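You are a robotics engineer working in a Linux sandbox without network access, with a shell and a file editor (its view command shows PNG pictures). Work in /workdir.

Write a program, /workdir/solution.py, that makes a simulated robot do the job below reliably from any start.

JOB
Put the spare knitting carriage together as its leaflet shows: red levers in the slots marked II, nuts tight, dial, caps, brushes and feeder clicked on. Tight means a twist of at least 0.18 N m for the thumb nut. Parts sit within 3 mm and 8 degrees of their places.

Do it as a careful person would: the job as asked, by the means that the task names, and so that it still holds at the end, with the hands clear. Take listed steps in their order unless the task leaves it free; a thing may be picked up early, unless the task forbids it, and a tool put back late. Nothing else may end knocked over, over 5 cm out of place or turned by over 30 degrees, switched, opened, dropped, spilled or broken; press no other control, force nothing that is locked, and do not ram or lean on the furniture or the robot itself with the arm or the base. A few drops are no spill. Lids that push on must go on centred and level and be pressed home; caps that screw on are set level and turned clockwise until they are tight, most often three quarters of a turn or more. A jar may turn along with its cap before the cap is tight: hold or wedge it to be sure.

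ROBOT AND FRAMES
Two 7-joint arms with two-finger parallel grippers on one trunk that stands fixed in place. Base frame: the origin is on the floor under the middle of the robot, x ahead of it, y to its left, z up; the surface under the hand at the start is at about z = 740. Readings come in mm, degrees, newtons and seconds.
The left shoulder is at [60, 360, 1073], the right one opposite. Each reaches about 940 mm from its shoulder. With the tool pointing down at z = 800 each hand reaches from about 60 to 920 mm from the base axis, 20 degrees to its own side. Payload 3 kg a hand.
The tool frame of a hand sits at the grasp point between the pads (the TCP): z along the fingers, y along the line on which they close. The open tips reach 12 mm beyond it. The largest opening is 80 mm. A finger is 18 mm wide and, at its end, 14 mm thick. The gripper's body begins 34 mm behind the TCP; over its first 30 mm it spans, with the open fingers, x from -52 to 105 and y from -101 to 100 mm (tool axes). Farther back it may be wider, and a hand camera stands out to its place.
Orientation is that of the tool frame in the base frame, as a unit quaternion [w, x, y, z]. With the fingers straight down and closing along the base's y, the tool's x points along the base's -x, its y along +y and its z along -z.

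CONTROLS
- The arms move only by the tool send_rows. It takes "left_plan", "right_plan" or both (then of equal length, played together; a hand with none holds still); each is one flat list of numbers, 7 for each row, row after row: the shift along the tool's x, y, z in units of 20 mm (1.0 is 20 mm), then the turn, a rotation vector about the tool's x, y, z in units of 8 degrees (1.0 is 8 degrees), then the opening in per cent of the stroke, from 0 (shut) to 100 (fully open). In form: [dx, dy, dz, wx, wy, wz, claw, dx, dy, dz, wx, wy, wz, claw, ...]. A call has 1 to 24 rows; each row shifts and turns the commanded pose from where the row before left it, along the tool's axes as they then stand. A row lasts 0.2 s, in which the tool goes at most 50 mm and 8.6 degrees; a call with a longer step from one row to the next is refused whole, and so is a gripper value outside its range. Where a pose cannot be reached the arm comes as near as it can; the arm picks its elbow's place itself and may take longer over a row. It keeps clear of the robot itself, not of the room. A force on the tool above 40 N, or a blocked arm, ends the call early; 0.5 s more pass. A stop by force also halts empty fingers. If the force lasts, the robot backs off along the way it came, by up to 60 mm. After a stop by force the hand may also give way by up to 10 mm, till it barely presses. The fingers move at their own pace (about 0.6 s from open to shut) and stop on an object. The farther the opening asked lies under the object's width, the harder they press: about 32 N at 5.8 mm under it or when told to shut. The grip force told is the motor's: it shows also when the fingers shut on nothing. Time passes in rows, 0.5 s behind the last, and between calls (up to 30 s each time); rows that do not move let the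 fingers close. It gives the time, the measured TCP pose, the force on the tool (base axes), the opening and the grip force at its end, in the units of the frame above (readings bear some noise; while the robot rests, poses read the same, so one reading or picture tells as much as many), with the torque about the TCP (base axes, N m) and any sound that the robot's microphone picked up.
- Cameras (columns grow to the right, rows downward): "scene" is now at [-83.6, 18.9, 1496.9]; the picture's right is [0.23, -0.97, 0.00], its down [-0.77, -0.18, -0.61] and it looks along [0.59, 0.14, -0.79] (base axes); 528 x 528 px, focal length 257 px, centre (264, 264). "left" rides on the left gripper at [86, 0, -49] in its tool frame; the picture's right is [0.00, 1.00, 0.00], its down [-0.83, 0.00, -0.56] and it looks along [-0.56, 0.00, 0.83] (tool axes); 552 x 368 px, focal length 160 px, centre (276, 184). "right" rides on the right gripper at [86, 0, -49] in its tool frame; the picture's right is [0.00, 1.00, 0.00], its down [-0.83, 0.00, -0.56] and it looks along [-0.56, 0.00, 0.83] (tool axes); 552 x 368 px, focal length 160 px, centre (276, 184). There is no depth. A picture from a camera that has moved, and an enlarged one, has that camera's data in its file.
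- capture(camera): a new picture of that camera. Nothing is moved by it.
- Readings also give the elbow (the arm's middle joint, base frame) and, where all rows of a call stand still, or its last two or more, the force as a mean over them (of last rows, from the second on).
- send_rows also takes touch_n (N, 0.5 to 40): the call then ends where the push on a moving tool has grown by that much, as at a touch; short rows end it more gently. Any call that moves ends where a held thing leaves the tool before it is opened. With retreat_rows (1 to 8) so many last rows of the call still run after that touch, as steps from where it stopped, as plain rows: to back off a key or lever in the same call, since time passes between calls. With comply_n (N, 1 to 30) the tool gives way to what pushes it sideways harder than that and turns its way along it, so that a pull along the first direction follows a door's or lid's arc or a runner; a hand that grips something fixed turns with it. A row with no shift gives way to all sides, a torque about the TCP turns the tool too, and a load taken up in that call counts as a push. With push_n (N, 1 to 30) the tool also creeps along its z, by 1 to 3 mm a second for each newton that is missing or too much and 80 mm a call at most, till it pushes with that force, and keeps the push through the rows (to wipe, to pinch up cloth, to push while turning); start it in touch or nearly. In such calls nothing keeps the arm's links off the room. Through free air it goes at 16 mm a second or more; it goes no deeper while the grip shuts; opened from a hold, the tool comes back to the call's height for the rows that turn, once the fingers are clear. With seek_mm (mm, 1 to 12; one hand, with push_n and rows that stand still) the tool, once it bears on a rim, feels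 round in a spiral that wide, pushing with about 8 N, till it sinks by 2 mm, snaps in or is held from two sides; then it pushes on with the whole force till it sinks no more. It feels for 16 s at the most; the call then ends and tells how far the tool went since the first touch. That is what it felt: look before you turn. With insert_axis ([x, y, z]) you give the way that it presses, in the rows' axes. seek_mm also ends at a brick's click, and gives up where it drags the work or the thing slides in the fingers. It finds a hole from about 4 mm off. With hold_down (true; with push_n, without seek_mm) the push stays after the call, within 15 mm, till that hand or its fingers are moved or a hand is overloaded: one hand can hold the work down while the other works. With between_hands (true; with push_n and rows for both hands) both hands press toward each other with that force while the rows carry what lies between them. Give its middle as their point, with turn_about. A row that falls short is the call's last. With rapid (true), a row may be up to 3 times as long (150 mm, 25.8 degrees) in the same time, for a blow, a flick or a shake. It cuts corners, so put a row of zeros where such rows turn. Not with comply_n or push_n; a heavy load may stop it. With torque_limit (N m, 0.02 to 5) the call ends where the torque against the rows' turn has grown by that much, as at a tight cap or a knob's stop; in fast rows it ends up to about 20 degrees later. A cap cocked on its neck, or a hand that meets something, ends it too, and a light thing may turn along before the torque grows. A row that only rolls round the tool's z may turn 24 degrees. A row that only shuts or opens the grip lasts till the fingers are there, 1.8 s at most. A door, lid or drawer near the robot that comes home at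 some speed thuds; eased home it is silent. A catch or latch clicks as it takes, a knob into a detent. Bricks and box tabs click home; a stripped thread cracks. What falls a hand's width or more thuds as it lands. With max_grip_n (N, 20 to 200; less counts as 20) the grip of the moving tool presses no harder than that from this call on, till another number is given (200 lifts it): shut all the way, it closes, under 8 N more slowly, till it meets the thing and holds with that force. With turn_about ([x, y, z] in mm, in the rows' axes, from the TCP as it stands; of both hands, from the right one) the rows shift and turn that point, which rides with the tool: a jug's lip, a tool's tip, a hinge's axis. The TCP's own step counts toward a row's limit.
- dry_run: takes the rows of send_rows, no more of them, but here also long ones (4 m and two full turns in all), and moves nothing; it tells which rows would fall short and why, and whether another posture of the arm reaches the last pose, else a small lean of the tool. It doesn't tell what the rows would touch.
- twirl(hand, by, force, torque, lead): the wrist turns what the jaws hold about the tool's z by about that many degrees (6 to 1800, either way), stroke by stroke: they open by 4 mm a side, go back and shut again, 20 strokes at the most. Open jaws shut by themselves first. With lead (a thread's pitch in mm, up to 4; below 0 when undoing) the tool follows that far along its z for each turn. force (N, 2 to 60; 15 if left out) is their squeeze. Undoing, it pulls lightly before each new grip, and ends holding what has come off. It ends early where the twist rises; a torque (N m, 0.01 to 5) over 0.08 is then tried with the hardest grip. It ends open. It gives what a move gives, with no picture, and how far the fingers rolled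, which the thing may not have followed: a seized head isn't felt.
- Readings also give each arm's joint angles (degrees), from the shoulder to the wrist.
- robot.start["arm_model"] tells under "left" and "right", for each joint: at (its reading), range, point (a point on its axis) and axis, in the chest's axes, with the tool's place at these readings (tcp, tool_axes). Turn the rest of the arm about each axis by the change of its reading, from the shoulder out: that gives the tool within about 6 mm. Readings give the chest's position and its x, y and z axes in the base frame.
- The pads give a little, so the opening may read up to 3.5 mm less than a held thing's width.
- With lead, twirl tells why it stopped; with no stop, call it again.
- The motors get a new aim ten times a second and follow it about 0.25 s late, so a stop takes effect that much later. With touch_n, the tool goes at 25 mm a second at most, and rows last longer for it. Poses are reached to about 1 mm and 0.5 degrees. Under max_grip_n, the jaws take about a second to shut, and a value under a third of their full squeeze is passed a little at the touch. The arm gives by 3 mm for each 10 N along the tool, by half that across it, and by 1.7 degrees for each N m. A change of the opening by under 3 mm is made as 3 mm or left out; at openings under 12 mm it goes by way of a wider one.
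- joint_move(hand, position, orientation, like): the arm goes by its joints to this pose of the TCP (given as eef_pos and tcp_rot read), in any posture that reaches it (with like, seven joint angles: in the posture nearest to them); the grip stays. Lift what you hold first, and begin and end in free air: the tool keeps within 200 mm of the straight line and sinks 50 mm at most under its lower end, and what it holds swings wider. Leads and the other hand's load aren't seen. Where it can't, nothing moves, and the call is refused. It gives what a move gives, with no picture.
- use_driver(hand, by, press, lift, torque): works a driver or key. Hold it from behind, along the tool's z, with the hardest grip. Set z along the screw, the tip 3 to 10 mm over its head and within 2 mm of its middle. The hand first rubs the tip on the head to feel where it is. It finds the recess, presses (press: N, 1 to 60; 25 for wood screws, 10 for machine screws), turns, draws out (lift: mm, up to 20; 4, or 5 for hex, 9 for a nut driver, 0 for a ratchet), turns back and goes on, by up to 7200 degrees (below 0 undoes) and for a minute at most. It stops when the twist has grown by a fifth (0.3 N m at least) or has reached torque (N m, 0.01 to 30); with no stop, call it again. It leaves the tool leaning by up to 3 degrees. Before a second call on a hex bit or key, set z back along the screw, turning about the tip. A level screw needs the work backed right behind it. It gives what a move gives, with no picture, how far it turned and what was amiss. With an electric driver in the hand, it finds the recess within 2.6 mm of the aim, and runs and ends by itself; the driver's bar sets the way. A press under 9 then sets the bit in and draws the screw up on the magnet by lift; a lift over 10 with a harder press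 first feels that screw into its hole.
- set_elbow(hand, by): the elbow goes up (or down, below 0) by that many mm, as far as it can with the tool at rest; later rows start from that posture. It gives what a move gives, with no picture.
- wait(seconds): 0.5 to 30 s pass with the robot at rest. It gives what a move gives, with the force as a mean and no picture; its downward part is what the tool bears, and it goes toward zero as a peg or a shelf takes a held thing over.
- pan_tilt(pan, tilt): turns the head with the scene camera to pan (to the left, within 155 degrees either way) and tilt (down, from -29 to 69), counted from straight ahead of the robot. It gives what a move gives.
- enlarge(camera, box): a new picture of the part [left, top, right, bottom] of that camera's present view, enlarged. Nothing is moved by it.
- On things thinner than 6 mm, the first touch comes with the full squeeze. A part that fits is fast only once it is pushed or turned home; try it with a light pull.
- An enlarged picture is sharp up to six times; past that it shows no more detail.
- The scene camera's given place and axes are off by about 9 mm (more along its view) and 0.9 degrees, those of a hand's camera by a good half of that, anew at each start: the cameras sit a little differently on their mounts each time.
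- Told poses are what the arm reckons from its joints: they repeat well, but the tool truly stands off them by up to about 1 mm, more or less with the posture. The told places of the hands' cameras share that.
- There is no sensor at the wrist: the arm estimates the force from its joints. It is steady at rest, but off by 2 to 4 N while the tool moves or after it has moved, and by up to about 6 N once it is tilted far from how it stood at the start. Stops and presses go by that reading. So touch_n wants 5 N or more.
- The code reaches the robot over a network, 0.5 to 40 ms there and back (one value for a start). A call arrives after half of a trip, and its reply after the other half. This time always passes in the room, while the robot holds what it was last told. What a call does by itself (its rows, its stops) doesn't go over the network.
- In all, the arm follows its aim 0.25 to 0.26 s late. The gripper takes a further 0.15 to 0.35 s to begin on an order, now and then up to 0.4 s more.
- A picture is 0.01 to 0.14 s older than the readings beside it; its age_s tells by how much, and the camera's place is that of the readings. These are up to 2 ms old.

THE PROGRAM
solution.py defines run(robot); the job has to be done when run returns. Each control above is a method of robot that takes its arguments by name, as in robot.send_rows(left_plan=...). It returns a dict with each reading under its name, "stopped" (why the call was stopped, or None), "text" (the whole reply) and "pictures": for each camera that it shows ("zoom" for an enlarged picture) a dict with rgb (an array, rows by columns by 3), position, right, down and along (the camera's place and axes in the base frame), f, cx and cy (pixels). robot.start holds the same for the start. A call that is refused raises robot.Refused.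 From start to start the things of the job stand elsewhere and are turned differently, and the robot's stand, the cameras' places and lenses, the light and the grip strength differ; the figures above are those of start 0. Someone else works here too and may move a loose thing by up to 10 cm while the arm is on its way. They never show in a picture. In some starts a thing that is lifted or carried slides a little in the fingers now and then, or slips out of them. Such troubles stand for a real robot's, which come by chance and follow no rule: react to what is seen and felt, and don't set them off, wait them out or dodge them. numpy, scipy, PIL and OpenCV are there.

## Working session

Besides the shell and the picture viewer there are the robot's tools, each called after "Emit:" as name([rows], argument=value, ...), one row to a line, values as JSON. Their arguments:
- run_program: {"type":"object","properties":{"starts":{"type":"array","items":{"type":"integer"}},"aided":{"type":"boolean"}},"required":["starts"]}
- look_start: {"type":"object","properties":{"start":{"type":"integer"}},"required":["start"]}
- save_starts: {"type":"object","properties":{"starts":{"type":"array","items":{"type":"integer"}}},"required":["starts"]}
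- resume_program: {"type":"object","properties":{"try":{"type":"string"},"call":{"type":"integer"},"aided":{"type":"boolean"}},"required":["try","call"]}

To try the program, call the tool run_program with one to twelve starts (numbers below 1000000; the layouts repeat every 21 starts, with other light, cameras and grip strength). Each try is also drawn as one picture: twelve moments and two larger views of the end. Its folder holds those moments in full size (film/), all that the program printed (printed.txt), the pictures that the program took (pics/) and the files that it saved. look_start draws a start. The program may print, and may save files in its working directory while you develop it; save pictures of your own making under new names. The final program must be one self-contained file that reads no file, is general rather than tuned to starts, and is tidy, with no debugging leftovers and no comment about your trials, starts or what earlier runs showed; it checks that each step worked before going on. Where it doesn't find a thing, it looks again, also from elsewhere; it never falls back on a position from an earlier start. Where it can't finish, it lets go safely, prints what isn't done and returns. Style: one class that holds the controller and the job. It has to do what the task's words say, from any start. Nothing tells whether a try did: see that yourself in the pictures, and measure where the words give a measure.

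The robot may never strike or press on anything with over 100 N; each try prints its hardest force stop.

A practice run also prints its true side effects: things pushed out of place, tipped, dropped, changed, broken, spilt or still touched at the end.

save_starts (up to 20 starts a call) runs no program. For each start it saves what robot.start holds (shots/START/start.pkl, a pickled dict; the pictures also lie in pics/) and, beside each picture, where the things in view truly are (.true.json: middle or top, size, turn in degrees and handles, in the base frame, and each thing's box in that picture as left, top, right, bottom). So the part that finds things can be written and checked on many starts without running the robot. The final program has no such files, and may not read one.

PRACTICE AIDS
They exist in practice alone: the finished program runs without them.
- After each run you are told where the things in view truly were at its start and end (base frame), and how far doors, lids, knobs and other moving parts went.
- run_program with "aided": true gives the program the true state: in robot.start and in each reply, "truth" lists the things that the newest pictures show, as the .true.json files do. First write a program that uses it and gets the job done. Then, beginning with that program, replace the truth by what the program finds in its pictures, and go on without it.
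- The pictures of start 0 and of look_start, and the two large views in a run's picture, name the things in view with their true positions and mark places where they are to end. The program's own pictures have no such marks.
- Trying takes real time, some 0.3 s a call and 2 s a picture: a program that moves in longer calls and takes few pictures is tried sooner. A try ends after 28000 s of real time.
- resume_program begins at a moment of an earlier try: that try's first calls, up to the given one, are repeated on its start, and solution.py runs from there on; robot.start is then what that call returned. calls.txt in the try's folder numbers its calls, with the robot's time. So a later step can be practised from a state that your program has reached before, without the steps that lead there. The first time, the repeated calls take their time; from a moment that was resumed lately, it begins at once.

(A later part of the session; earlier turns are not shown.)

```bash
cd /workdir && cat src/a_geom.py src/c_things.py
```

```text
import collections
import contextlib
import functools
import itertools

import cv2
import numpy as np
from scipy.spatial import ConvexHull
from scipy.spatial.transform import Rotation


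# ---------------------------------------------------------------- poses (4 x 4 matrices, mm and degrees)

def pose(position=(0, 0, 0), turn=(0, 0, 0)):
    """A pose from a position and a rotation vector."""
    T = np.eye(4)
    T[:3, :3] = Rotation.from_rotvec(turn, degrees=True).as_matrix()
    T[:3, 3] = position
    return T


def flat(x, y, z=0.0, yaw=0.0):
    return pose((x, y, z), (0, 0, yaw))


def inv(T):
    out = np.eye(4)
    out[:3, :3] = T[:3, :3].T
    out[:3, 3] = -T[:3, :3].T @ T[:3, 3]
    return out


def apply(T, points):
    return np.asarray(points, float) @ T[:3, :3].T + T[:3, 3]


def turn_of(T):
    return Rotation.from_matrix(T[:3, :3]).as_rotvec(degrees=True)


def yaw_of(T):
    return float(np.degrees(np.arctan2(-T[0, 1], T[1, 1])))


def tilt_of(T):
    return float(np.degrees(np.arccos(np.clip(T[2, 2], -1, 1))))


def wrap(angle):
    return (angle + 180.0) % 360.0 - 180.0


def unit(v):
    v = np.asarray(v, float)
    return v / np.maximum(np.linalg.norm(v, axis=-1, keepdims=True), 1e-9)


def lifted(T, dz):
    return pose((0, 0, dz)) @ T


def nudged(T, change):
    """T shifted by the first three numbers and turned about its origin by the last three, in its parent's axes."""
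    out = pose(turn=change[3:6]) @ T
    out[:3, 3] = T[:3, 3] + change[:3]
    return out


def turned_about(point, turn):
    return pose(point, turn) @ pose(-np.asarray(point, float))


def between(A, B, share):
    step = inv(A) @ B
    return A @ pose(share * step[:3, 3], share * turn_of(step))


def distance(A, B):
    return float(np.linalg.norm(A[:3, 3] - B[:3, 3]))


def angle_between(A, B):
    return float(np.degrees(np.arccos(np.clip(((A[:3, :3] * B[:3, :3]).sum() - 1) / 2, -1, 1))))


# ---------------------------------------------------------------- shapes

def rect(x0, x1, y0, y1):
    return np.array([[x0, y0], [x1, y0], [x1, y1], [x0, y1]], float)


def circle(radius, x=0.0, y=0.0, sides=36):
    a = np.arange(sides) * 2 * np.pi / sides
    return np.stack([x + radius * np.cos(a), y + radius * np.sin(a)], 1)


def grown(outline, by):
    """A counter-clockwise outline with all its sides moved outward."""
    along = unit(np.roll(outline, -1, 0) - outline)
    out = np.stack([along[:, 1], -along[:, 0]], 1)
    before = np.roll(out, 1, 0)
    return outline + by * (out + before) / (1 + (out * before).sum(1, keepdims=True))


def ring(outline, z):
    return np.column_stack([outline, np.full(len(outline), float(z))])


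def loft(rings, creases=True, solid=True, polarity=0):
    """A surface through a stack of rings: its edges, and its faces if it is a convex solid.

    Edges show where they form the contour; sharp ones also as creases. A polarity of 1 says that the
    surface is darker than what lies beside it.
    """
    rings = np.asarray(rings, float)
    nxt = np.roll(rings, -1, 1)
    side = unit(np.cross(nxt[1:] - rings[:-1], rings[1:] - nxt[:-1]))
    axis = unit(np.cross(rings[0, 1] - rings[0, 0], rings[0, 2] - rings[0, 1]))
    cap = np.broadcast_to(axis, side[:1].shape)
    top = cap if solid else -cap
    a = np.concatenate([rings, rings[:-1]]).reshape(-1, 3)
    b = np.concatenate([nxt, rings[1:]]).reshape(-1, 3)
    n1 = np.concatenate([-cap, side, np.roll(side, 1, 1)]).reshape(-1, 3)
    n2 = np.concatenate([side, top, side]).reshape(-1, 3)
    solids = []
    if solid:
        normals = np.concatenate([side.reshape(-1, 3), [-axis, axis]])
        points = np.concatenate([rings[:-1].reshape(-1, 3), [rings[0, 0], rings[-1, 0]]])
        solids = [dict(normals=normals, offsets=(normals * points).sum(1), corners=rings.reshape(-1, 3))]
    return dict(a=a, b=b, n1=n1, n2=n2, sharp=creases & ((n1 * n2).sum(1) < 0.85),
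                polarity=np.full(len(a), polarity), solids=solids)


def prism(outline, z0, z1, **style):
    return loft([ring(outline, z0), ring(outline, z1)], **style)


def block(outline, z0, z1, bevel, **style):
    """A prism with rounded-off edges."""
    edge = unit(np.roll(outline, -1, 0) - outline)
    cut, inner = (np.stack([corners - by * np.roll(edge, 1, 0), corners + by * edge], 1).reshape(-1, 2)
                  for corners, by in ((outline, bevel), (grown(outline, -0.8 * bevel), bevel / 2)))
    return loft([ring(inner, z0), ring(cut, z0 + bevel), ring(cut, z1 - bevel), ring(inner, z1)],
                **{'creases': False, **style})


def lathe(profile, x=0.0, y=0.0, sides=36, **style):
    return loft([ring(circle(r, x, y, sides), z) for r, z in profile], **style)


def rim(inner, width, z0, z1, lead=0.01, depth=0.01, **style):
    """The wall round a pocket, with a lead-in at its inner edge."""
    outer = grown(inner, width)
    return loft([ring(outer, z0), ring(outer, z1), ring(grown(inner, lead), z1), ring(inner, z1 - depth),
                 ring(inner, z0)], solid=False, **style)


def mark(outline, z, facing=1.0):
    """A line on a level face that looks up (1) or down (-1), such as the mouth of a hole."""
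    a = ring(outline, z)
    up = np.tile([0.0, 0.0, facing], (len(a), 1))
    return dict(a=a, b=np.roll(a, -1, 0), n1=up, n2=up, sharp=np.ones(len(a), bool),
                polarity=np.zeros(len(a), int), solids=[])


def join(*shapes):
    out = {key: np.concatenate([s[key] for s in shapes]) for key in shapes[0] if key != 'solids'}
    out['solids'] = [solid for s in shapes for solid in s['solids']]
    return out


def without_edges(shape, unwanted):
    """A shape without those edges for whose two ends unwanted(a, b) holds."""
    keep = ~unwanted(shape['a'].T, shape['b'].T)
    return dict(shape, **{key: shape[key][keep] for key in shape if key != 'solids'})


def moved(shape, T):
    R = T[:3, :3]
    solids = [dict(normals=s['normals'] @ R.T, offsets=s['offsets'] + s['normals'] @ R.T @ T[:3, 3],
                   corners=apply(T, s['corners'])) for s in shape['solids']]
    return dict(shape, a=apply(T, shape['a']), b=apply(T, shape['b']), n1=shape['n1'] @ R.T,
                n2=shape['n2'] @ R.T, solids=solids)


def hidden(points, eye, solids, margin):
    """Which points have one of the solids, grown by the margin, between them and the eye."""
    out = np.zeros(len(points), bool)
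    for solid in solids:
        start = points @ solid['normals'].T - solid['offsets'] - margin
        end = solid['normals'] @ eye - solid['offsets'] - margin
        with np.errstate(divide='ignore', invalid='ignore'):
            cross = start / (start - end)
        enter = np.where(start > 0, np.where(end < 0, cross, 2.0), 0.0).max(1)
        leave = np.where((start <= 0) & (end > 0), cross, 1.0).min(1)
        out |= enter < leave
    return out


def visible_edges(shape, eye, count):
    """Up to count points on the edges that the eye sees, as edge numbers and fractions, and which are contour."""
    a, b = shape['a'], shape['b']
    front1 = ((eye - a) * shape['n1']).sum(1) > 0
    front2 = ((eye - a) * shape['n2']).sum(1) > 0
    contour = front1 != front2
    edges = np.flatnonzero(contour | (shape['sharp'] & front1))
    seen_length = np.linalg.norm(np.cross(b[edges] - a[edges], unit(eye - a[edges])), axis=1)
    ends = np.cumsum(seen_length)
    at = (np.arange(count) + 0.5) * ends[-1] / count
    k = np.searchsorted(ends, at)
    edges, fraction = edges[k], 1 - (ends[k] - at) / seen_length[k]
    points = a[edges] + fraction[:, None] * (b[edges] - a[edges])
    keep = ~hidden(points + 0.3 * unit(eye - points), eye, shape['solids'], -0.03)
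    return edges[keep], fraction[keep], contour[edges[keep]]


# ---------------------------------------------------------------- the kit (each part: origin on its underside)

def trapezoid(x0, half0, x1, half1, y=0.0):
    return np.array([[x0, y - half0], [x1, y - half1], [x1, y + half1], [x0, y + half0]], float)


def turned_part(radius, z0, z1, chamfer, x=0.0, y=0.0, **style):
    return lathe([(radius, z0), (radius, z1 - chamfer), (radius - chamfer, z1)], x, y, creases=False, **style)


def base_shape():
    """The carriage's base plate: origin at the foot of the centre post, x to the rear, y to the left."""
    def pocket(inner, wall):
        return rim(inner, wall, 0, 3.9, 1.1, 1.3, creases=False, polarity=1)

    shapes = [mark(rect(-36, 84, -125.7, 125.7), 0), mark(rect(-94, -36, -60, 60), -1), turned_part(4, 0, 41, 1),
              pocket(trapezoid(40.4, 10.3, 67.7, 29.2), 2.95)]
    for side in (1, -1):
        ends = sorted((65.4 * side, 110.6 * side))
        shapes += [pocket(trapezoid(-20.55, 19.9, 8.65, 9.45, 36 * side), 2.95), pocket(rect(-15.1, -2.9, *ends), 2),
                   pocket(rect(-0.1, 12.1, *ends), 2), pocket(rect(52.4, 67.6, *ends), 2.9),
                   turned_part(4, 0, 41, 1, 36, 68 * side), turned_part(3, 0, 14.5, 1, -71, 43 * side)]
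    return join(*shapes)


def lever_shape(width):
    half = width / 2
    return join(block(rect(-half, half, -22, 22), 0, 5.6, 0.6), block(rect(-half, half, 9, 21), 5.6, 32, 1.2))


def cover_shape():
    return join(prism(rect(-36, 84, -90, 90), 20.5, 23.3), prism(rect(-36, -33, -90, 90), 0, 20.5),
                prism(rect(81, 84, -90, 90), 0, 20.5), block(rect(30, 44, -24, 24), 23.3, 38, 2),
                rim(rect(59.4, 78.6, -9.6, 9.6), 2.5, 23.3, 27), mark(trapezoid(-34, 3.9, -27.3, 0.1), 23.3),
                *[mark(circle(4.7, x, y), 23.3) for x, y in ((0, 0), (36, 68), (36, -68))])


def handle_shape():
    shapes = [moved(lathe([(8.8, -31), (8.8, 31)], sides=24, creases=False), pose((0, 0, 43.6), (-90, 0, 0)))]
    for side in (1, -1):
        shapes += [prism(rect(-12, 12, *sorted((34 * side, 80 * side))), 0, 7.3), mark(circle(4.8, 0, 68 * side), 7.3),
                   lathe([(5.2, 7.3), (5.2, 32)], 0, 42 * side, creases=False)]
    return join(*shapes)


def sinker_shape():
    half = np.array([[6, 60], [-15.3, 101.2], [-32, 98.8], [-40.8, 88]])
    plain = dict(creases=False)
    plate = join(prism(np.concatenate([half, half[::-1] * [1, -1]]), 0, 2, **plain),
                 prism(rect(6, 15, -60, 60), 0, 2, **plain))
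    return join(without_edges(plate, lambda a, b: (a[0] == 6) & (b[0] == 6)),
                prism(rect(13, 15, -60, 60), 2, 14, **plain), *[mark(circle(3.7, 0, y), 2) for y in (43, -43)],
                turned_part(4, 2, 11, 1.2, -26, 0), *[turned_part(3, 2, 11, 1.2, -24, y) for y in (81, -81)])


def grip(x, y, yaw, width, face, tips=None, skew=0):
    """A way to hold a part: where, the hand's yaw, the width between the pads and the heights that they may touch.

    Tips is the fingertips' height for fitting the part; without it the grip only serves for fetching, for which
    the hand may also be askew by so many degrees. Without either, it only serves for a part that has fallen over.
    """
    return [dict(at=(x, y), yaw=yaw + turn, width=width, face=face, tips=tips, skew=skew, stand=np.eye(4))
            for turn in (0, 180)]


def fallen_grip(y, z, roll, width, face):
    """A grip for a part that has fallen over, given in a frame that is shifted and rolled against the part's."""
    return [dict(way, stand=pose((0, y, z), (roll, 0, 0))) for way in grip(0, 0, 0, width, face, None, None)]


def round_grip(width, face, tips):
    return grip(0, 0, 0, width, face, tips)[:1] + grip(0, 0, ROUND / 2, width, face)[:1]


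def points_on(shape, gap=5.0):
    """Points along all of a shape's edges."""
    points = np.concatenate([np.linspace(a, b, int(np.linalg.norm(b - a) / gap) + 2) for a, b in zip(shape['a'], shape['b'])])
    return points[np.unique(np.round(points / 2), axis=0, return_index=True)[1]]


def kind(shape, colour, grips, spin=360, ends='unlike'):
    """A kind of part, which looks the same when turned by spin degrees.

    Its upper and lower ends are 'unlike', 'alike', or alike but that the lower one is 'bored'. Centre is its centre
    of mass, and sag is how far it may sink in the fingers.
    """
    size, hulls = np.ptp(shape['a'], axis=0).max(), [ConvexHull(solid['corners']) for solid in shape['solids']]
    return dict(shape=shape, colour=colour, grips=grips, spin=spin, ends=ends, size=size, sag=12 + size / 15,
                middle=(shape['a'].min(0) + shape['a'].max(0)) / 2, cloud=points_on(shape),
                centre=np.average([hull.points.mean(0) for hull in hulls], 0, [hull.volume for hull in hulls]))


ROUND = 15
KINDS = {
    'stitch cam': kind(block(trapezoid(-14, 19, 14, 9), 0, 15, 0.65), 'orange',
                       grip(0, 0, 90, 28, (2, 15), 6, 24) + grip(-11, 0, 0, 37.5, (2, 15), None, 8)
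                       + fallen_grip(0, 7.5, 90, 15, (-7, 7)), ends='alike'),
    'raising cam': kind(block(trapezoid(-13, 28, 13, 10), 0, 15, 0.5), 'yellow',
                        grip(0, 0, 90, 26, (2, 15), 6, 24) + grip(-11, 0, 0, 55, (2, 15), None, 8)
                        + fallen_grip(0, 7.5, 90, 15, (-7, 7)), ends='alike'),
    'hold lever': kind(lever_shape(11), 'red',
                       grip(0, 15, 0, 12, (12, 31), 17, 40) + grip(0, 15, 90, 11, (12, 31), 17, 40)
                       + fallen_grip(-15, 2.8, 90, 5.6, (-7, 7))),
    'slip lever': kind(lever_shape(14), 'teal',
                       grip(0, 15, 0, 12, (12, 31), 17, 40) + grip(0, 15, 90, 14, (12, 31), 17, 40)
                       + fallen_grip(-15, 2.8, 90, 5.6, (-7, 7))),
    'cover': kind(cover_shape(), 'pale', grip(37, 0, 0, 48, (25.5, 38), 25.5) + grip(37, 0, 90, 14, (28.5, 38), 28.5)),
    'tripper': kind(join(block(rect(-9, 9, -9, 9), 0, 18, 0.6),
                         prism(trapezoid(9, 4.8, 25, 1.5), 9.1, 14.9, creases=False)), 'blue',
                    grip(0, 0, 0, 18, (2, 18), 6, 32) + grip(8, 0, 90, 34, (3, 13), None, 8)),
    'ring': kind(join(turned_part(26, 0, 8, 0.9), mark(circle(4.5), 8)), 'teal', round_grip(52, (1.5, 8), 2.2), ROUND,
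                 'alike'),
    'dial': kind(turned_part(22, 0, 17, 1.3), 'pale', round_grip(44, (2, 17), 5), ROUND, 'bored'),
    'handle': kind(handle_shape(), 'pale', grip(0, 0, 90, 17.6, (31, 52), 34.6, 24)[:1]
                   + grip(0, 21, 90, 17.6, (31, 52), None, 24) + grip(0, 66, 90, 24, (1.5, 7), None, 16)
                   + grip(0, 42, 0, 10.4, (10, 30), None, None) + grip(0, 57, 0, 46, (0.5, 7), None, None), 180),
    'cap': kind(turned_part(9, 0, 16, 1.35, polarity=1), 'black', round_grip(18, (2, 16), 4), ROUND, 'bored'),
    'sinker plate': kind(sinker_shape(), 'pale', grip(-26, 0, 0, 8, (3.2, 11), 3.2) + grip(-26, 0, 45, 8, (3.2, 11))
                         + grip(-26, 0, -45, 8, (3.2, 11))),
    'nut': kind(join(lathe([(8.05, 0), (8.05, 6.85)], creases=False), turned_part(13, 6.85, 20, 1),
                     mark(circle(3.3), 20), mark(circle(3.3), 0, -1), mark(circle(8), 0, -1)), 'pale',
                round_grip(26, (4, 20), 11) + fallen_grip(0, 20, 180, 16, (16, 21)), ROUND),
    'feeder': kind(join(turned_part(10, 0, 18, 1.15), lathe([(4.46, 18), (8.1, 27)]), mark(circle(2.8), 27)),
< truncated lines 340-426 >
...n poses


def middle_of(thing):
    return apply(thing['pose'], KINDS[thing['kind']]['middle'])


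def cloud_of(thing):
    return apply(thing['pose'], KINDS[thing['kind']]['cloud'])


def solids_of(things):
    return [solid for thing in things for solid in moved(KINDS[thing['kind']]['shape'], thing['pose'])['solids']]


def footprint(thing):
    return cv2.convexHull(cloud_of(thing)[:, :2].astype(np.float32))


def misplacement(name, T, goal):
    """How far a part at T is from its goal, as a share of the 3 mm and 8 degrees that are allowed."""
    spin = KINDS[name]['spin']
    turn = min(angle_between(T @ flat(0, 0, 0, yaw), goal) for yaw in range(0, 360, 2 if spin == ROUND else spin))
    return max(distance(T, goal) / 3, turn / 8)


def overlap(one, other):
    """Whether two things, as they were seen, would take up the same place."""
    return cv2.intersectConvexConvex(footprint(one), footprint(other))[0] > 60


def leaflet_steps(slot):
    """The leaflet's steps, given the x of the slots marked II.

    Each has a part and its place on the base or on an earlier part, the height above that place at which the part
    first meets its guides, and the pin that it goes over, if one shows. A nut's place is the top of its thread.
    """
    def step(name, on, x, y, z, yaw, entry, how='lay', pin=None):
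        return dict(kind=name, on=on, place=flat(x, y, z, yaw), entry=entry, how=how, pin=pin)

    def pin_top(radius, top, chamfer):
        return without_edges(turned_part(radius, top - 8, top, chamfer), lambda a, b: a[2] + b[2] < 2 * top - 15)

    post, stud = pin_top(4, 9, 1), pin_top(3, 6.5, 1)
    return [step('stitch cam', 'base', -6, 36, 0, 0, 4), step('stitch cam', 'base', -6, -36, 0, 0, 4),
            step('raising cam', 'base', 54, 0, 0, 180, 4),
            step('hold lever', 'base', slot, 88, 0, 0, 4), step('hold lever', 'base', slot, -88, 0, 180, 4),
            step('slip lever', 'base', 60, 88, 0, 0, 4), step('slip lever', 'base', 60, -88, 0, 180, 4),
            step('cover', 'base', 0, 0, 0, 0, 21),
            step('tripper', 'cover', 69, 0, 24, 0, 4), step('ring', 'base', 0, 0, 24, 0, 18),
            step('dial', 'base', 0, 0, 32, 0, 10, 'click'),
            step('handle', 'base', 36, 0, 24, 0, 18),
            *[step('cap', 'base', 36, y, 32, 0, 10, 'click', post) for y in (68, -68)],
            step('sinker plate', 'base', -71, 0, 0, 0, 15),
            *[step('nut', 'base', -71, y, 8, 0, 7, 'screw', stud) for y in (-43, 43)],
            step('feeder', 'sinker plate', -26, 0, 2, 0, 10, 'click', turned_part(4, 0, 9, 1.2)),
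            *[step('brush', 'sinker plate', -24, y, 2, 0, 10, 'click', turned_part(3, 0, 9, 1.2)) for y in (81, -81)]]


SLOTS = (-9, 6)     # x of the two slots for a hold lever
THREAD = 6.0        # how far a nut runs down its stud, a mm to the turn
NUT_TIPS = 15.5     # how high over the base the fingertips stay on a nut, to clear the sinker plate's flange
NUT_CLEAR, NUT_LIGHT = 33.0, 21.0       # openings at which the fingers pass round a nut, and hold it lightly
TIGHT = 0.22        # N m; 0.18 are asked for, and the reading is noisy


# ---------------------------------------------------------------- the robot's hands

HANDS = ('left', 'right')
DOWN = np.diag([-1.0, 1.0, -1.0, 1.0])
WRIST_MIDDLE = {'left': -45, 'right': 45}
WRIST = np.array([(x, y, z) for x, z in circle(56, -88, -207, 12) for y in range(-100, 101, 20)])


def hand_pose(position, yaw, pitch=0.0):
    """Fingers down; at yaw 0 they close along y and the camera is on the near side. Pitch raises the camera."""
    return pose(position, (0, 0, yaw)) @ pose(turn=(0, pitch, 0)) @ DOWN


def hand_pieces(opening):
    """The gripper in its tool frame, as stacks of (outline, z); the camera's own housing comes last."""
    pieces = []
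    for side in (1, -1):
        def section(half_x, inner, outer, z):
            return rect(-half_x, half_x, *sorted((side * (opening / 2 + inner), side * (opening / 2 + outer)))), z
        pieces += [[section(9, 0, 15, -6.5), section(9, 0, 15, 12)],
                   [section(10.5, 7, 26, -22), section(9, 9, 16, -6.5)],
                   [section(11, 7, 26, -35), section(10.5, 7, 26, -22)]]
    return pieces + [[(rect(-24, 24, -101, 101), -55), (rect(-15, 15, -101, 101), -34.5)],
                     [(rect(-31, 31, -101, 101), -115), (rect(-24, 24, -101, 101), -55)],
                     [(rect(-54, -24, -17, 17), -88), (rect(-54, -24, -17, 17), -48)],
                     [(rect(-36, 36, -101, 101), -158), (rect(-33, 33, -101, 101), -115)],
                     [(circle(56, sides=12), -280), (circle(54, sides=12), -102)],
                     [(rect(24, 112, -17, 17), -115), (rect(72, 112, -17, 17), -48)]]


@functools.cache
def hand_shape(opening):
    """What of the gripper can hide things from its camera."""
    return join(*[loft([ring(*level) for level in piece]) for piece in hand_pieces(opening)[:7]])


@functools.cache
def hand_cloud(opening):
    """Points all over the gripper, closest on the fingers."""
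    points = []
    for (top, z0), (bottom, z1) in hand_pieces(opening):
        gap = 3.0 if z1 > -30 else 7.0 if z1 > -100 else 20.0
        low = ring(bottom, z1)
        outlines = [ring(top, z0) * t + low * (1 - t) for t in np.linspace(0, 1, int((z1 - z0) / gap) + 2)]
        outlines += [low.mean(0) * t + low * (1 - t) for t in np.linspace(0, 1, int(np.ptp(bottom, 0).min() / gap) + 2)]
        for outline in outlines:
            for a, b in zip(outline, np.roll(outline, -1, 0)):
                points.append(np.linspace(a, b, int(np.linalg.norm(b - a) / gap) + 1, endpoint=False))
    return np.concatenate(points)


def shoulder(hand):
    return np.array([60.0, 360.0 if hand == 'left' else -360.0, 1073.0])


def arm_posture(hand, T):
    """With the arm in one plane and its tool at T: the mm it could still stretch, and its wrist's bend and roll."""
    x, y, z = T[:3, :3].T @ (T[:3, 3] - shoulder(hand))
    out, down = np.hypot(x, y) - 88, z - 207
    span = np.hypot(out, down)
    forearm = np.arctan2(down, out) + np.arccos(min((span ** 2 + 392.8 ** 2 - 326.6 ** 2) / (2 * 392.8 * span), 1))
    return 719.4 - span, 77.9 - np.degrees(forearm), wrap(np.degrees(np.arctan2(-y, -x)) - WRIST_MIDDLE[hand])


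def spare_reach(hand, T):
    return arm_posture(hand, T)[0]


def wrist_cloud(hand, T):
    """Points (tool frame) on the arm's wrist, which stands off the tool's axis toward the shoulder."""
    x, y = unit((T[:3, :3].T @ (T[:3, 3] - shoulder(hand)))[:2])
    return WRIST @ np.array([[x, y, 0], [-y, x, 0], [0, 0, 1]])


def wrist_roll(hand, T):
    """The hand's roll, counted from the middle of the wrist's range, and its lean as a level rotation vector."""
    x, y, z, w = Rotation.from_matrix((T @ DOWN)[:3, :3]).as_quat()
    yaw = np.degrees(2 * np.arctan2(z, w))
    roll = arm_posture(hand, T)[2]
    return roll + wrap(yaw - middle_yaw(hand, T[:3, 3]) - roll), turn_of(T @ DOWN @ flat(0, 0, 0, -yaw))


def middle_yaw(hand, position):
    way = position - shoulder(hand)
    return np.degrees(np.arctan2(way[1], way[0])) + WRIST_MIDDLE[hand]


def rolls(angle, opening):
    """Rows that bring the fingers to an opening and then roll the tool by an angle."""
    count, rest = int(np.ceil(abs(angle) / 23.5)), [[0, 0, 0, 0, 0, 0, opening / 0.8]]
    return rest + [[0, 0, 0, 0, 0, angle / count / 8, opening / 0.8] for _ in range(count)] + rest


def slid(held, change):
    """A held part's pose in the tool's frame, shifted and turned about the middle of the pads."""
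    return pose(change[:3]) @ turned_about((0, 0, 5), change[3:]) @ held


RELEASE = 8.0       # by how much the fingers open to let a fitted part go
# The hand's pitch as it takes a fallen part and as it sets it down.
TURNINGS = ([pair[::order] for pair in ((-28, 48), (-22, 44), (-12, 48), (-28, 30)) for order in (1, -1)]
            + [(-28, 56), (0, 48), (15, -28), (0, -28)] + [(pitch, pitch) for pitch in (0, 15, -15, 28, -28, 44)])
PUSH = 22.0         # how far the fingertips push a part that they cannot take


def hold_at(name, way, pitch, roll, skew, fetching):
    """A grip with the hand at these angles, or None if the pads would miss the part.

    Hold is the tool's pose in the part's frame, and drift is how the closing fingers move the part.
    """
    T = flat(0, 0, 0, way['yaw'] + skew) @ pose(turn=(roll, 0, 0)) @ hand_pose((0, 0, 0), 0, pitch)
    opening = way['width'] + 14 + 0.25 * abs(skew) + 0.4 * abs(roll)
    tips = apply(T, ring(rect(-9, 9, -way['width'] / 2, way['width'] / 2), 12))[:, 2]
    outer = apply(T, ring(rect(-9, 9, -opening / 2 - 15, opening / 2 + 15), 12))[:, 2]
    z = max((way['face'][0] if fetching else way['tips']) - tips.min(), 1.5 - outer.min())
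    if opening > 80 or roll and z + max(tips[:2].min(), tips[2:].min()) > way['face'][1] - 6:
        return None
    pad, spin = apply(T, (0, 0, 3 if abs(pitch) < 20 else 6)), KINDS[name]['spin']
    cost = ((0.3 if fetching else 0.9) * abs(pitch) + (0.4 if name == 'handle' else 1.2) * abs(roll) + 0.4 * abs(skew)
            + (6 + 0.2 * way['at'][1]) * (way['tips'] is None and spin != ROUND))
    return dict(hold=pose((*(way['at'] - pad[:2]), z)) @ T, drift=turned_about((*way['at'], 0), (0, 0, skew)),
                angles=(pitch, roll, skew),  #DEV
                width=way['width'], opening=opening, cost=cost, spin=spin, release=np.eye(4), rest=np.eye(4))


def tight_holds(plain, high):
    """Variants of a hold for tight places: narrow, higher up, or beside the part so that a finger draws it in."""
    hold, opening, cost = plain['hold'], plain['opening'], plain['cost']
    for up in (0, high):
        for ahead in (0, 5, -5) if tilt_of(hold @ DOWN) < 20 else (0,):
            yield dict(plain, hold=lifted(hold, up) @ pose((ahead, 0, 0)), opening=opening - 7,
                       angles=plain['angles'] + (up, ahead),  #DEV
                       cost=cost + 10 + abs(ahead))
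    for aside, up in itertools.product((12, -12, 24, -24), (0, high / 2)):
        if opening + 2 * abs(aside) - 4 <= 80:
            yield dict(plain, hold=lifted(hold, up) @ pose((0, aside, 0)), opening=opening + 2 * abs(aside) - 4,
                       angles=plain['angles'] + (up, 0, aside),  #DEV
                       drift=pose(aside * hold[:3, 1]) @ plain['drift'], cost=cost + 10 + 0.6 * abs(aside) + up)


@functools.cache
def holds(name, fetching):
    """The ways to have the hand on an upright part, cheapest first.

    A part that is only fetched may be held low, with the hand leaning far and not square to its faces.
    """
    out, most_roll = [], 35 if name == 'handle' else 21
    for way in KINDS[name]['grips']:
        angles = []
        if fetching and way['skew'] is not None:
            angles = itertools.product((0, 15, -15, 28, -28, 37, 44, 50), range(-most_roll, most_roll + 1, 7),
                                       range(-way['skew'], way['skew'] + 1, 8))
        elif way['tips'] is not None:
            angles = [(pitch, 0, 0) for pitch in ((0,) if name == 'nut' else (0, 8, -8, 16, -16))]
        for pitch, roll, skew in angles:
            plain = hold_at(name, way, pitch, roll, skew, fetching)
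            if plain:
                out.append(plain)
                if fetching and not roll and KINDS[name]['size'] < 100:
                    out += tight_holds(plain, max(0, way['face'][1] - way['face'][0] - 5 - abs(pitch) / 10))
    return sorted(out, key=lambda way: way['cost'])


def passes(name, T, way):
    """Whether the open hand can come down into this hold on a part at T without meeting the part itself."""
    cloud = apply(way['hold'], hand_cloud(round(way['opening'])))
    return not hidden(cloud, 1e4 * T[2, :3], KINDS[name]['shape']['solids'], 0).any()


def deepest_bites(way, hand, taken, released, opening):
    """Yields where (grip's frame) a hand that is turned so has most of the part between its pads, and how much that is.

    The hand has to clear the ground with the grip's frame at both poses; for the later answers, by more and more.
    """
    low, high = way['face']
    places = lattice(np.arange(-15, 15.1), [0], np.arange(low - 10, high + 15))
    cloud = apply(hand, hand_cloud(round(opening)))
    first, last = (apply(T, places)[:, 2] + (cloud @ T[2, :3]).min() for T in (taken, released))
    clear = np.minimum(first, last) > 1.3
    if low > 5:     # the part may be wider below the face
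        clear &= places[:, 2] + apply(hand, lattice([-9, 9], [0], [-6.5, 12]))[:, 2].min() > low - 2
    x, _, z = np.moveaxis((lattice([0], [0], np.arange(low, high)) - places[:, None]) @ hand[:3, :3], -1, 0)
    bite = np.clip(np.minimum(9 - abs(x), 9 - abs(z - 3)), 0, 4).sum(1) * clear
    while bite.max() > 8:
        yield places[bite.argmax()], bite.max()
        bite = bite * (first > first[bite.argmax()] + 4)


@functools.cache
def turning_holds(name, up):
    """Ways to hold a part that has fallen over, and to set it down nearer upright or else just as it lies.

    Up is the direction of its own that points up. Release is its pose as it is let go, and rest what it falls to.
    """
    part, T, out = KINDS[name], lying(name, up), []
    grips, most_roll, spins, free_spin = part['grips'], 0.42, range(0, 360, part['spin']), 360
    if part['spin'] == ROUND:
        grips = [way for way in grips if way['yaw'] == 0]
        most_roll, spins = 0.1, np.degrees(np.arctan2(up[1], up[0])) + np.array([0, 180])
        free_spin = ROUND if up[2] < -0.98 else 360
    for way, spin, (take, put) in itertools.product(grips, spins, TURNINGS):
        frame = flat(0, 0, 0, spin) @ way['stand'] @ flat(*way['at'], 0, way['yaw'])
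        x, roll, z = (T @ frame)[2, :3]
        lean = np.degrees(np.arctan2(-x, z))
        left = 0 if 0 <= lean / (take - put or 1e-9) <= 1 else wrap(lean + put - take)
        release = grounded(name, pose(turn=(0, left, 0)) @ inv(frame))
        rest = settled(name, pose(turn=(0, 3.5 * np.sign(take - put), 0)) @ release)
        if abs(roll) > most_roll or take != put and turnings_due(name, rest) >= turnings_due(name, T):
            continue
        hand = hand_pose((0, 0, 0), 0, take - lean)
        bites = deepest_bites(way, hand, T @ frame, release @ frame, way['width'] + 14)
        for (rank, (place, bite)), gap in itertools.product(zip(range(3), bites), (14, 8, 26)):
            cost = (18 + 30 * turnings_due(name, rest) + 0.4 * angle_between(release, rest) + 30 * abs(roll)
                    + 0.05 * abs(take) + 8 * (put > 50) + 60 / bite + 50 / way['width'] + 0.5 * abs(gap - 14) + 5 * rank)
            out.append(dict(hold=frame @ pose(place) @ hand, drift=np.eye(4), width=way['width'], cost=cost,
                            angles=(take, put, left, tilt_of(rest), bite, gap),  #DEV
                            opening=min(way['width'] + gap, 80), spin=free_spin, release=release, rest=rest))
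    return out
```

```bash
cd /workdir && sed -n 118,220p src/c_things.py
```

```text
                   + grip(0, 42, 0, 10.4, (10, 30), None, None) + grip(0, 57, 0, 46, (0.5, 7), None, None), 180),
    'cap': kind(turned_part(9, 0, 16, 1.35, polarity=1), 'black', round_grip(18, (2, 16), 4), ROUND, 'bored'),
    'sinker plate': kind(sinker_shape(), 'pale', grip(-26, 0, 0, 8, (3.2, 11), 3.2) + grip(-26, 0, 45, 8, (3.2, 11))
                         + grip(-26, 0, -45, 8, (3.2, 11))),
    'nut': kind(join(lathe([(8.05, 0), (8.05, 6.85)], creases=False), turned_part(13, 6.85, 20, 1),
                     mark(circle(3.3), 20), mark(circle(3.3), 0, -1), mark(circle(8), 0, -1)), 'pale',
                round_grip(26, (4, 20), 11) + fallen_grip(0, 20, 180, 16, (16, 21)), ROUND),
    'feeder': kind(join(turned_part(10, 0, 18, 1.15), lathe([(4.46, 18), (8.1, 27)]), mark(circle(2.8), 27)),
                   'green', round_grip(20, (2, 18), 5), ROUND),
    'brush': kind(join(lathe([(16.75, 0.6), (16.75, 3.7)], creases=False), turned_part(8, 3.7, 18.7, 1.5)), 'pale',
                  round_grip(16, (6, 18), 6) + fallen_grip(0, 0, 0, 33.5, (0.2, 4)), ROUND),
}
BASE = base_shape()
BASE_HEIGHT = 22.0
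LEAFLET = moved(prism(rect(0, 296, -214, 214), -1, 0, creases=False), pose(turn=(0, -62, 0)))
LEAFLET_FOOT = without_edges(moved(prism(rect(0, 140, -214, 214), -1, 0, creases=False), pose(turn=(0, -62, 0))),
                             lambda a, b: (a[2] > 50) & (b[2] > 50))
# What the hands keep clear of: the base on its board, the wall behind it, and the leaflet with its box.
BOARD = join(*[prism(rect(*sides), -BASE_HEIGHT, top) for *sides, top in (
    (-108, 98, -140, 140, -9), (-37, 97, -139, 139, 0), (-95, -37, -61, 61, -0.5), (-48, -37, 86, 139, 0),
    (-48, -37, -139, -86, 0), (0, 28, -168, 168, -12))])
BOARD_AND_WALL = join(BOARD, prism(rect(353, 600, -1100, 1100), 0, 900))
BASE_BULK = join(BASE, BOARD_AND_WALL, prism(rect(-22, 70, -114, 114), 0, 4))
LEAFLET_BULK = join(*[prism(rect(x, 230, -216, 216), 0, (x + 3) * np.tan(np.radians(62))) for x in range(-2, 140, 3)])
# Left of the base stand the sinker plate's wooden rest and, beyond this many mm, another kit.
REST_ZONE, REST_HEIGHT = ring(rect(-240, -90, 70, 420), 0), 12
OTHER_KIT = 520


def grounded(name, T):
    """A part's pose, shifted so that it stands on the ground with its middle over the origin."""
    lowest = min(apply(T, KINDS[name]['shape']['a'])[:, 2].min(), T[2, 3])
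    return pose(-np.append(apply(T, KINDS[name]['middle'])[:2], lowest)) @ T


def lying(name, up):
    """The pose of a part on the ground with this direction of its own pointing up."""
    axis = unit(np.cross(up, (0, 0, 1)) + (1e-6, 0, 0))
    return grounded(name, pose(turn=axis * np.degrees(np.arccos(np.clip(unit(up)[2], -1, 1)))))


def settled(name, T):
    """Where a part that is let go at T comes to rest, if it only tips about the y axis."""
    x, _, z = T[:3, :3] @ (KINDS[name]['shape']['a'] - KINDS[name]['centre']).T

    def height(angle):
        return (x * np.sin(np.radians(angle)) - z * np.cos(np.radians(angle))).max()

    angle, step = 0, min((1, -1), key=height)
    while height(angle + step) < height(angle):
        angle += step
    return grounded(name, pose(turn=(0, angle, 0)) @ T)


def pushed(name, T, height):
    """How a part at T lies after a push along x at this height over the ground: it slides or else tips over."""
    T = grounded(name, T)
    points, (x, _, z) = apply(T, KINDS[name]['cloud']), apply(T, KINDS[name]['centre'])
    stance = points[points[:, 2] < 2, 0].max() - x
    return T if stance > 0.45 * height else settled(name, pose(turn=(0, np.degrees(np.arctan2(stance, z)) + 8, 0)) @ T)


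def turnings_due(name, T):
    """About how often a part at T has to be turned before it is upright."""
    tilt = min(tilt_of(T), 180 - tilt_of(T)) if KINDS[name]['ends'] == 'alike' else tilt_of(T)
    return int(tilt > 25) + int(tilt > 130)


@functools.cache
def resting(name):
    """The poses in which a part can lie on the ground, upright first."""
    part = KINDS[name]
    faces = ConvexHull(part['shape']['a'] - part['centre']).equations
    feet = -faces[:, 3:] * faces[:, :3]
    stable = faces[((feet @ faces[:, :3].T + faces[:, 3]).max(1) < 0.03) & (-faces[:, 3] < 2.8 * part['middle'][2])]
    ups, poses = [], []
    for up in [(0, 0, 1), *-stable[np.argsort(-stable[:, 3]), :3]]:
        if all(np.dot(up, other) < 0.9 for other in ups):
            ups += [apply(flat(0, 0, 0, yaw), up) for yaw in range(0, 360, part['spin'])]
            poses.append(lying(name, up))
    return poses


@functools.cache
def attitudes(name, fallen=False, leaning=False):
    """Poses to try for a part over the origin: upright at any yaw, also fallen over, also leaning on something."""
    part, poses = KINDS[name], []
    gap, lean = (15, 28) if part['size'] < 100 else (6, 12)
    leans = [(0, 0)] + list(circle(lean, sides=6)) * leaning
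    for T, (x, y) in itertools.product(resting(name)[:None if fallen else 1], leans):
        T = turned_about(apply(T, part['middle']), (x, y, 0)) @ T
        span = part['spin'] if abs(T[2, 2]) > 0.999 else 360
        if part['spin'] != ROUND or all(abs(tilt_of(T) - tilt_of(other)) > 10 for other in poses):
            poses += [flat(0, 0, 0, yaw) @ T for yaw in range(0, span, gap)]
    return poses


def middle_of(thing):
    return apply(thing['pose'], KINDS[thing['kind']]['middle'])


def cloud_of(thing):
    return apply(thing['pose'], KINDS[thing['kind']]['cloud'])
```

```bash
cd /workdir && sed -n 1,290p src/d_job.py
```

```text
# ---------------------------------------------------------------- the controller and the job

MAP_CORNER, MAP_SIZE = np.array([0.0, -900.0]), (1300, 1900)
PARKED = {'left': (590, 560, 1100), 'right': (590, -520, 1100)}
# Pairs of places from which the left and the right hand look over the table.
OVERVIEWS = [((390, 400, 1170), (390, -230, 1170)), ((540, 520, 1130), (540, -400, 1130)),
             ((430, 250, 1130), (480, -110, 1130))]
PATIENCE = 40       # how many moves and searches may go by without another part being fitted


class Trouble(Exception):
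    """A step did not go as it should."""


class Unreachable(Trouble):
    """The arm has no way to a pose, and has not set out."""


class Missing(Trouble):
    """A part was not found anywhere."""


class Dropped(Exception):
    """The fingers have lost what they held."""


def cost_of(plan):
    return plan['cost'] if plan else np.inf


def without(things, thing):
    return [other for other in things if other is not thing]


class Job:
    def __init__(self, robot):
        self.robot = robot
        self.now = robot.start
        self.claw = {hand: 80.0 for hand in HANDS}
        self.aim = {hand: self.tcp(hand) for hand in HANDS}
        self.lens = {hand: make_view(robot.start['pictures'][hand], hand) for hand in HANDS}
        self.told_mount = {hand: inv(self.tcp(hand)) @ self.lens[hand]['told'] for hand in HANDS}
        self.mount = {hand: np.eye(4) for hand in HANDS}      # how each camera truly sits, against its told pose
        self.pictures_taken = {hand: 1 for hand in HANDS}
        self.wood = {hand: None for hand in HANDS}
        self.table = 740.0
        self.base = self.leaflet = None
        self.steps = leaflet_steps(SLOTS[0])
        self.loose, self.fitted = [], []
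        self.carrying = None        # the plan whose thing is in the fingers
        self.shunned = []           # hands and poses that have led to trouble
        self.heard = ''

    # ------------------------------------------------------------ moving

    def tcp(self, hand):
        w, x, y, z = self.now[hand + '_tcp_rot']
        return pose(self.now[hand + '_eef_pos'], Rotation.from_quat([x, y, z, w]).as_rotvec(degrees=True))

    def width(self, hand):
        return self.now[hand + '_gripper_width']

    def rows(self, hand, path, pace, turn=8.0):
        """Rows that take the tool through the poses, at most pace mm and turn degrees in each."""
        rows, at = [], self.aim[hand]
        for goal in path:
            start, count = at, int(max(distance(at, goal) / pace, angle_between(at, goal) / turn)) + 1
            for k in range(1, count + 1):
                after = between(start, goal, k / count)
                change, at = inv(at) @ after, after
                rows.append([*change[:3, 3] / 20, *turn_of(change) / 8, self.claw[hand] / 0.8])
        return rows

    def still(self, hand, count):
        return [[0, 0, 0, 0, 0, 0, self.claw[hand] / 0.8]] * count

    def send(self, hand, rows, **options):
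        """Plays the rows and tells why they were stopped, if they were."""
        for k in range(0, len(rows), 24):
            self.now = self.robot.send_rows(**{hand + '_plan': np.ravel(rows[k:k + 24]).tolist()}, **options)
            self.heard += self.now.get('heard') or ''
            for row in np.array(rows[k:k + 24]):
                self.aim[hand] = self.aim[hand] @ pose(20 * row[:3], 8 * row[3:6])
            stopped = self.now['stopped']
            if not stopped and not options and distance(self.aim[hand], self.tcp(hand)) > 8:
                stopped = 'the arm fell short'
            if stopped or 'push_n' in options:
                self.aim[hand] = self.tcp(hand)
            if self.carrying and self.carrying['hand'] == hand:
                if 'left the tool' in (stopped or '') or self.width(hand) < 2:
                    raise Dropped(f"the {self.carrying['thing']['kind']} slipped out of the fingers")
            if stopped:
                return stopped
        return None

    def move(self, hand, path, pace=40.0, **options):
        return self.send(hand, self.rows(hand, path, pace) + self.still(hand, 1), **options)

    def rise(self, hand, by):
        """Takes the hand straight up, slowly at first."""
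        self.move(hand, [lifted(self.aim[hand], 8)], 4)
        self.move(hand, [lifted(self.aim[hand], by - 8)], 20)

    def set_claw(self, hand, opening):
        self.claw[hand] = float(np.clip(opening, 0, 80))
        self.send(hand, self.still(hand, 3))

    def heights(self, things, bulk=BASE_BULK):
        """Height maps of the table with these things on it: with a small and with a generous margin round them."""
        solids = solids_of(things) + moved(bulk, self.base)['solids'] + moved(LEAFLET_BULK, self.leaflet)['solids']
        grid = np.full(MAP_SIZE, self.table, np.float32)
        for corners in sorted((solid['corners'] for solid in solids), key=lambda c: c[:, 2].max()):
            outline = cv2.convexHull(np.round((corners[:, :2] - MAP_CORNER)[:, ::-1]).astype(np.int32))
            cv2.fillConvexPoly(grid, outline, float(corners[:, 2].max()))
        return [cv2.dilate(grid, cv2.getStructuringElement(cv2.MORPH_ELLIPSE, (size, size))) for size in (3, 15)]

    def surroundings(self, thing=None):
        return self.heights(without(self.loose + self.fitted, thing))

    def over_base(self, thing):
        x, y, _ = apply(inv(self.base), middle_of(thing))
        return bool(abs(x) < 110 and abs(y) < 145)

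    @staticmethod
    def height_at(grid, points):
        return grid[tuple(np.clip(np.round(points[:, :2] - MAP_CORNER).astype(int), 0, np.subtract(MAP_SIZE, 1)).T)]

    def headroom(self, grid, T, cloud):
        """How far the points, given in the frame T, could sink before one meets something."""
        points = apply(T, cloud)
        return float((points[:, 2] - self.height_at(grid, points)).min())

    def fits(self, hand, T, opening, grids, room=1.0):
        """What speaks against having the hand at T, as a cost; infinite if it cannot be there."""
        (reach, bend, roll), cloud = arm_posture(hand, T), hand_cloud(round(opening))
        if T[2, 2] > -0.5 or not 1.5 < reach < 497 or bend < -20:
            return np.inf
        if any(self.headroom(grids[0], T, points) < room for points in (cloud[::20], cloud)):
            return np.inf
        roll, upright_roll = abs(roll), abs(wrist_roll(hand, T)[0])
        roll = max(min(roll, upright_roll), roll - min(0.3 * reach, 20))
        if roll > 156 or self.headroom(grids[1], T, wrist_cloud(hand, T)) < 5:
            return np.inf
        cramped = self.headroom(grids[1], T, cloud) < room
        tried = sum(max(0, 30 - angle_between(T, other)) for who, other in self.shunned
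                    if who == hand and distance(T, other) < 40)
        strained = 0.3 * max(0, 25 - reach) + 0.1 * max(0, roll - 130, -bend) + max(0, upright_roll - 156)
        return 8 * cramped + tried + strained + 0.02 * roll

    @contextlib.contextmanager
    def trying(self, hand, T):
        """If what follows runs into trouble, poses like this one cost more from then on."""
        try:
            yield
        except Trouble:
            self.shunned.append((hand, T))
            raise

    def route(self, hand, goal, grids, cloud, bend):
        """Poses from here to the goal, bent toward the robot, each as high as the things below require."""
        start = self.aim[hand]
        (roll0, lean0), (roll1, lean1) = wrist_roll(hand, start), wrist_roll(hand, goal)
        count = int(max(distance(start, goal) + 2 * bend, 3 * abs(roll1 - roll0),
                        3 * np.linalg.norm(lean1 - lean0)) / 10) + 2
        path, needed = [], []
        for share in np.linspace(0, 1, count):
            position = start[:3, 3] + share * (goal[:3, 3] - start[:3, 3]) - (bend * np.sin(np.pi * share), 0, 0)
            yaw = middle_yaw(hand, position) + roll0 + share * (roll1 - roll0)
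            T = pose(position, lean0 + share * (lean1 - lean0)) @ flat(0, 0, 0, yaw) @ DOWN
            for _ in range(2):
                short = min(15, spare_reach(hand, start), spare_reach(hand, goal)) - spare_reach(hand, T)
                T[:2, 3] -= max(short, 0) * unit((position - shoulder(hand))[:2])
            points = np.concatenate([cloud, wrist_cloud(hand, T)])
            room = self.headroom(grids[1], T, points)
            if room < -150:
                room = self.headroom(grids[0], T, points)
            path.append(T)
            needed.append(T[2, 3] + max(0, 10 - room))
        apart = np.abs(np.subtract.outer(np.arange(count), np.arange(count)))
        needed = (np.array(needed) - 8.0 * np.maximum(apart - 1, 0)).max(1)
        needed = np.minimum(np.maximum.accumulate(needed), np.maximum.accumulate(needed[::-1])[::-1])
        return [lifted(T, z - T[2, 3]) for T, z in zip(path, needed)] + [goal]

    def in_reach(self, hand, path):
        rows = self.rows(hand, path[:-1:len(path) // 22 + 1] + path[-1:], 4000, 360)
        reply = self.robot.dry_run(**{hand + '_plan': np.ravel(rows).tolist()})
        if 'fall short' in reply['text']:  #DEV
            note('dry', reply['text'][:200])  #DEV
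        return 'fall short' not in reply['text']

    def travel(self, hand, goal):
        """Goes to a pose in free air, over whatever is in the way."""
        load = self.carrying['thing'] if self.carrying and self.carrying['hand'] == hand else None
        cloud = hand_cloud(round(max(self.width(hand), self.claw[hand])))
        grids = self.surroundings(load)
        if load:
            part = KINDS[load['kind']]
            shadow = apply(self.tcp(hand) @ load['held'], part['cloud'])
            shadow[:, 2] = shadow[:, 2].min() - part['sag']
            cloud = np.concatenate([cloud, apply(load['held'], part['cloud']), apply(inv(self.tcp(hand)), shadow)])
        (x0, y0), _, (x1, y1), _ = apply(self.base, REST_ZONE)[:, :2].astype(int) - MAP_CORNER.astype(int)
        grids[1][x0:x1, y0:y1] = np.maximum(grids[1][x0:x1, y0:y1], self.table + REST_HEIGHT)
        routes = [self.route(hand, goal, grids, cloud, bend) for bend in (0, 60, 130, 220)]
        tops = [max(T[2, 3] for T in path) for path in routes]
        order = sorted(range(len(routes)), key=lambda k: tops[k] + 0.6 * len(routes[k]))
        path = next((routes[k] for k in order if tops[k] < self.table + 480 and self.in_reach(hand, routes[k])), None)
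        if not path:
            raise Unreachable(f'the {hand} hand has no way to {goal[:3, 3].round()}')
        inject(self, hand, path, load)  #DEV
        stopped = self.move(hand, path[:-2:2 if load else 4] + path[-2:], 25 if load else 48)
        if not stopped and distance(self.tcp(hand), goal) > 3:
            note('off by', self.tcp(hand)[:3, 3] - goal[:3, 3], self.now[hand + '_joint angles'])  #DEV
            self.aim[hand] = self.tcp(hand)
            stopped = self.move(hand, [goal], 10)
        if stopped or distance(self.tcp(hand), goal) > 6:
            note('joints', self.tcp(hand)[:3, 3], goal[:3, 3], self.now[hand + '_joint angles'])  #DEV
            raise Trouble(f'the {hand} hand did not arrive ({stopped})')
        self.aim[hand] = between(self.aim[hand], self.tcp(hand), 0.3)

    def park(self, hand):
        if distance(self.tcp(hand), hand_pose(PARKED[hand], 0)) > 30:
            self.travel(hand, hand_pose(PARKED[hand], 0))

    def use(self, hand):
        """Takes the other hand out of this one's way, and untwists this arm if its elbow has wandered."""
        self.park(HANDS[hand == 'left'])
        if abs(self.now[hand + '_joint angles'][2]) > 50:
            self.park(hand)
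            note('twisted', self.now[hand + '_joint angles'])  #DEV
            with contextlib.suppress(self.robot.Refused):
                self.now = self.robot.joint_move(hand=hand, position=list(PARKED[hand]), orientation=[0, 0, 1, 0],
                                                 like=[-18, 5, 0, 110, 0, 65, -18])
                self.aim[hand] = self.tcp(hand)

    # ------------------------------------------------------------ looking

    def camera(self, view):
        return view['told'] @ self.mount[view['hand']] @ view['turn']

    def photograph(self, hand, points, margin=0.0, screens=()):
        """A picture by this hand's camera, enlarged to the points (base frame) and a margin round them.

        The gripper hides part of the view, and so may the things that are given as screens.
        """
        lens, eye = self.lens[hand], self.told_mount[hand] @ self.mount[hand]
        to_camera = inv(self.tcp(hand) @ eye)
        seen = apply(to_camera, points)
        uv, pad = project(lens, seen), margin * lens['f'] / np.maximum(seen[:, 2:], 30)
        full = np.array(lens['rgb'].shape[1::-1])
        low, high = np.clip((uv - pad).min(0), 0, full), np.clip((uv + pad).max(0), 0, full)
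        half = full / 2 * np.clip(((high - low) / full).max(), 1 / 6, 1)
        middle = np.clip((low + high) / 2, half, full - half)
        box = np.round([*middle - half, *middle + half]).astype(int).tolist()
        view = make_view(self.robot.enlarge(camera=hand, box=box)['pictures']['zoom'], hand, self.wood[hand])
        view['screens'] = (moved(hand_shape(round(self.width(hand))), inv(eye))['solids']
                           + solids_of([dict(thing, pose=to_camera @ thing['pose']) for thing in screens]))
        if self.pictures_taken[hand] < 12:
            self.pictures_taken[hand] += 1
            self.told_mount[hand] = between(self.told_mount[hand], inv(self.tcp(hand)) @ view['told'],
                                            1 / self.pictures_taken[hand])
        view['tcp'] = view['told'] @ inv(self.told_mount[hand])
        self.aim[hand] = between(self.aim[hand], view['tcp'], 0.5)
        return view

    def score(self, views, name, T, shifts=np.zeros((1, 3)), step=2):
        """How well the pictures show such a part at T, moved by each of the shifts."""
        part = KINDS[name]
        return sum(score_shifts(view, self.camera(view), part['shape'], T, shifts, step,
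                                colour_mask(view, part['colour'])) for view in views) / len(views)

    def best_of(self, views, name, poses, shifts, step):
        """The poses, each at the best of the shifts, as (score, pose) and best first."""
        table = [self.score(views, name, T, shifts, step) for T in poses]
        return sorted(((scores.max(), pose(shifts[scores.argmax()]) @ T) for scores, T in zip(table, poses)),
                      key=lambda option: -option[0])

    def refine(self, views, shape, T, sigma, reaches, count=250):
        """A shape's pose, fitted to the pictures from a guess, and the share of its edges that they confirm."""
        cameras = [inv(self.camera(view)) for view in views]
        change, shares = fit_edges(views, shape, lambda x: [C @ nudged(T, x) for C in cameras], sigma, reaches, count)
        return nudged(T, change), float(np.mean(shares))

    # ------------------------------------------------------------ the first look round

    def overview(self, hand):
        """The table below and ahead of a hand that is held high, as one picture from above."""
        x, y = self.tcp(hand)[:2, 3]
        views = [self.photograph(hand, ring(rect(*xs, *ys), self.table))
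```

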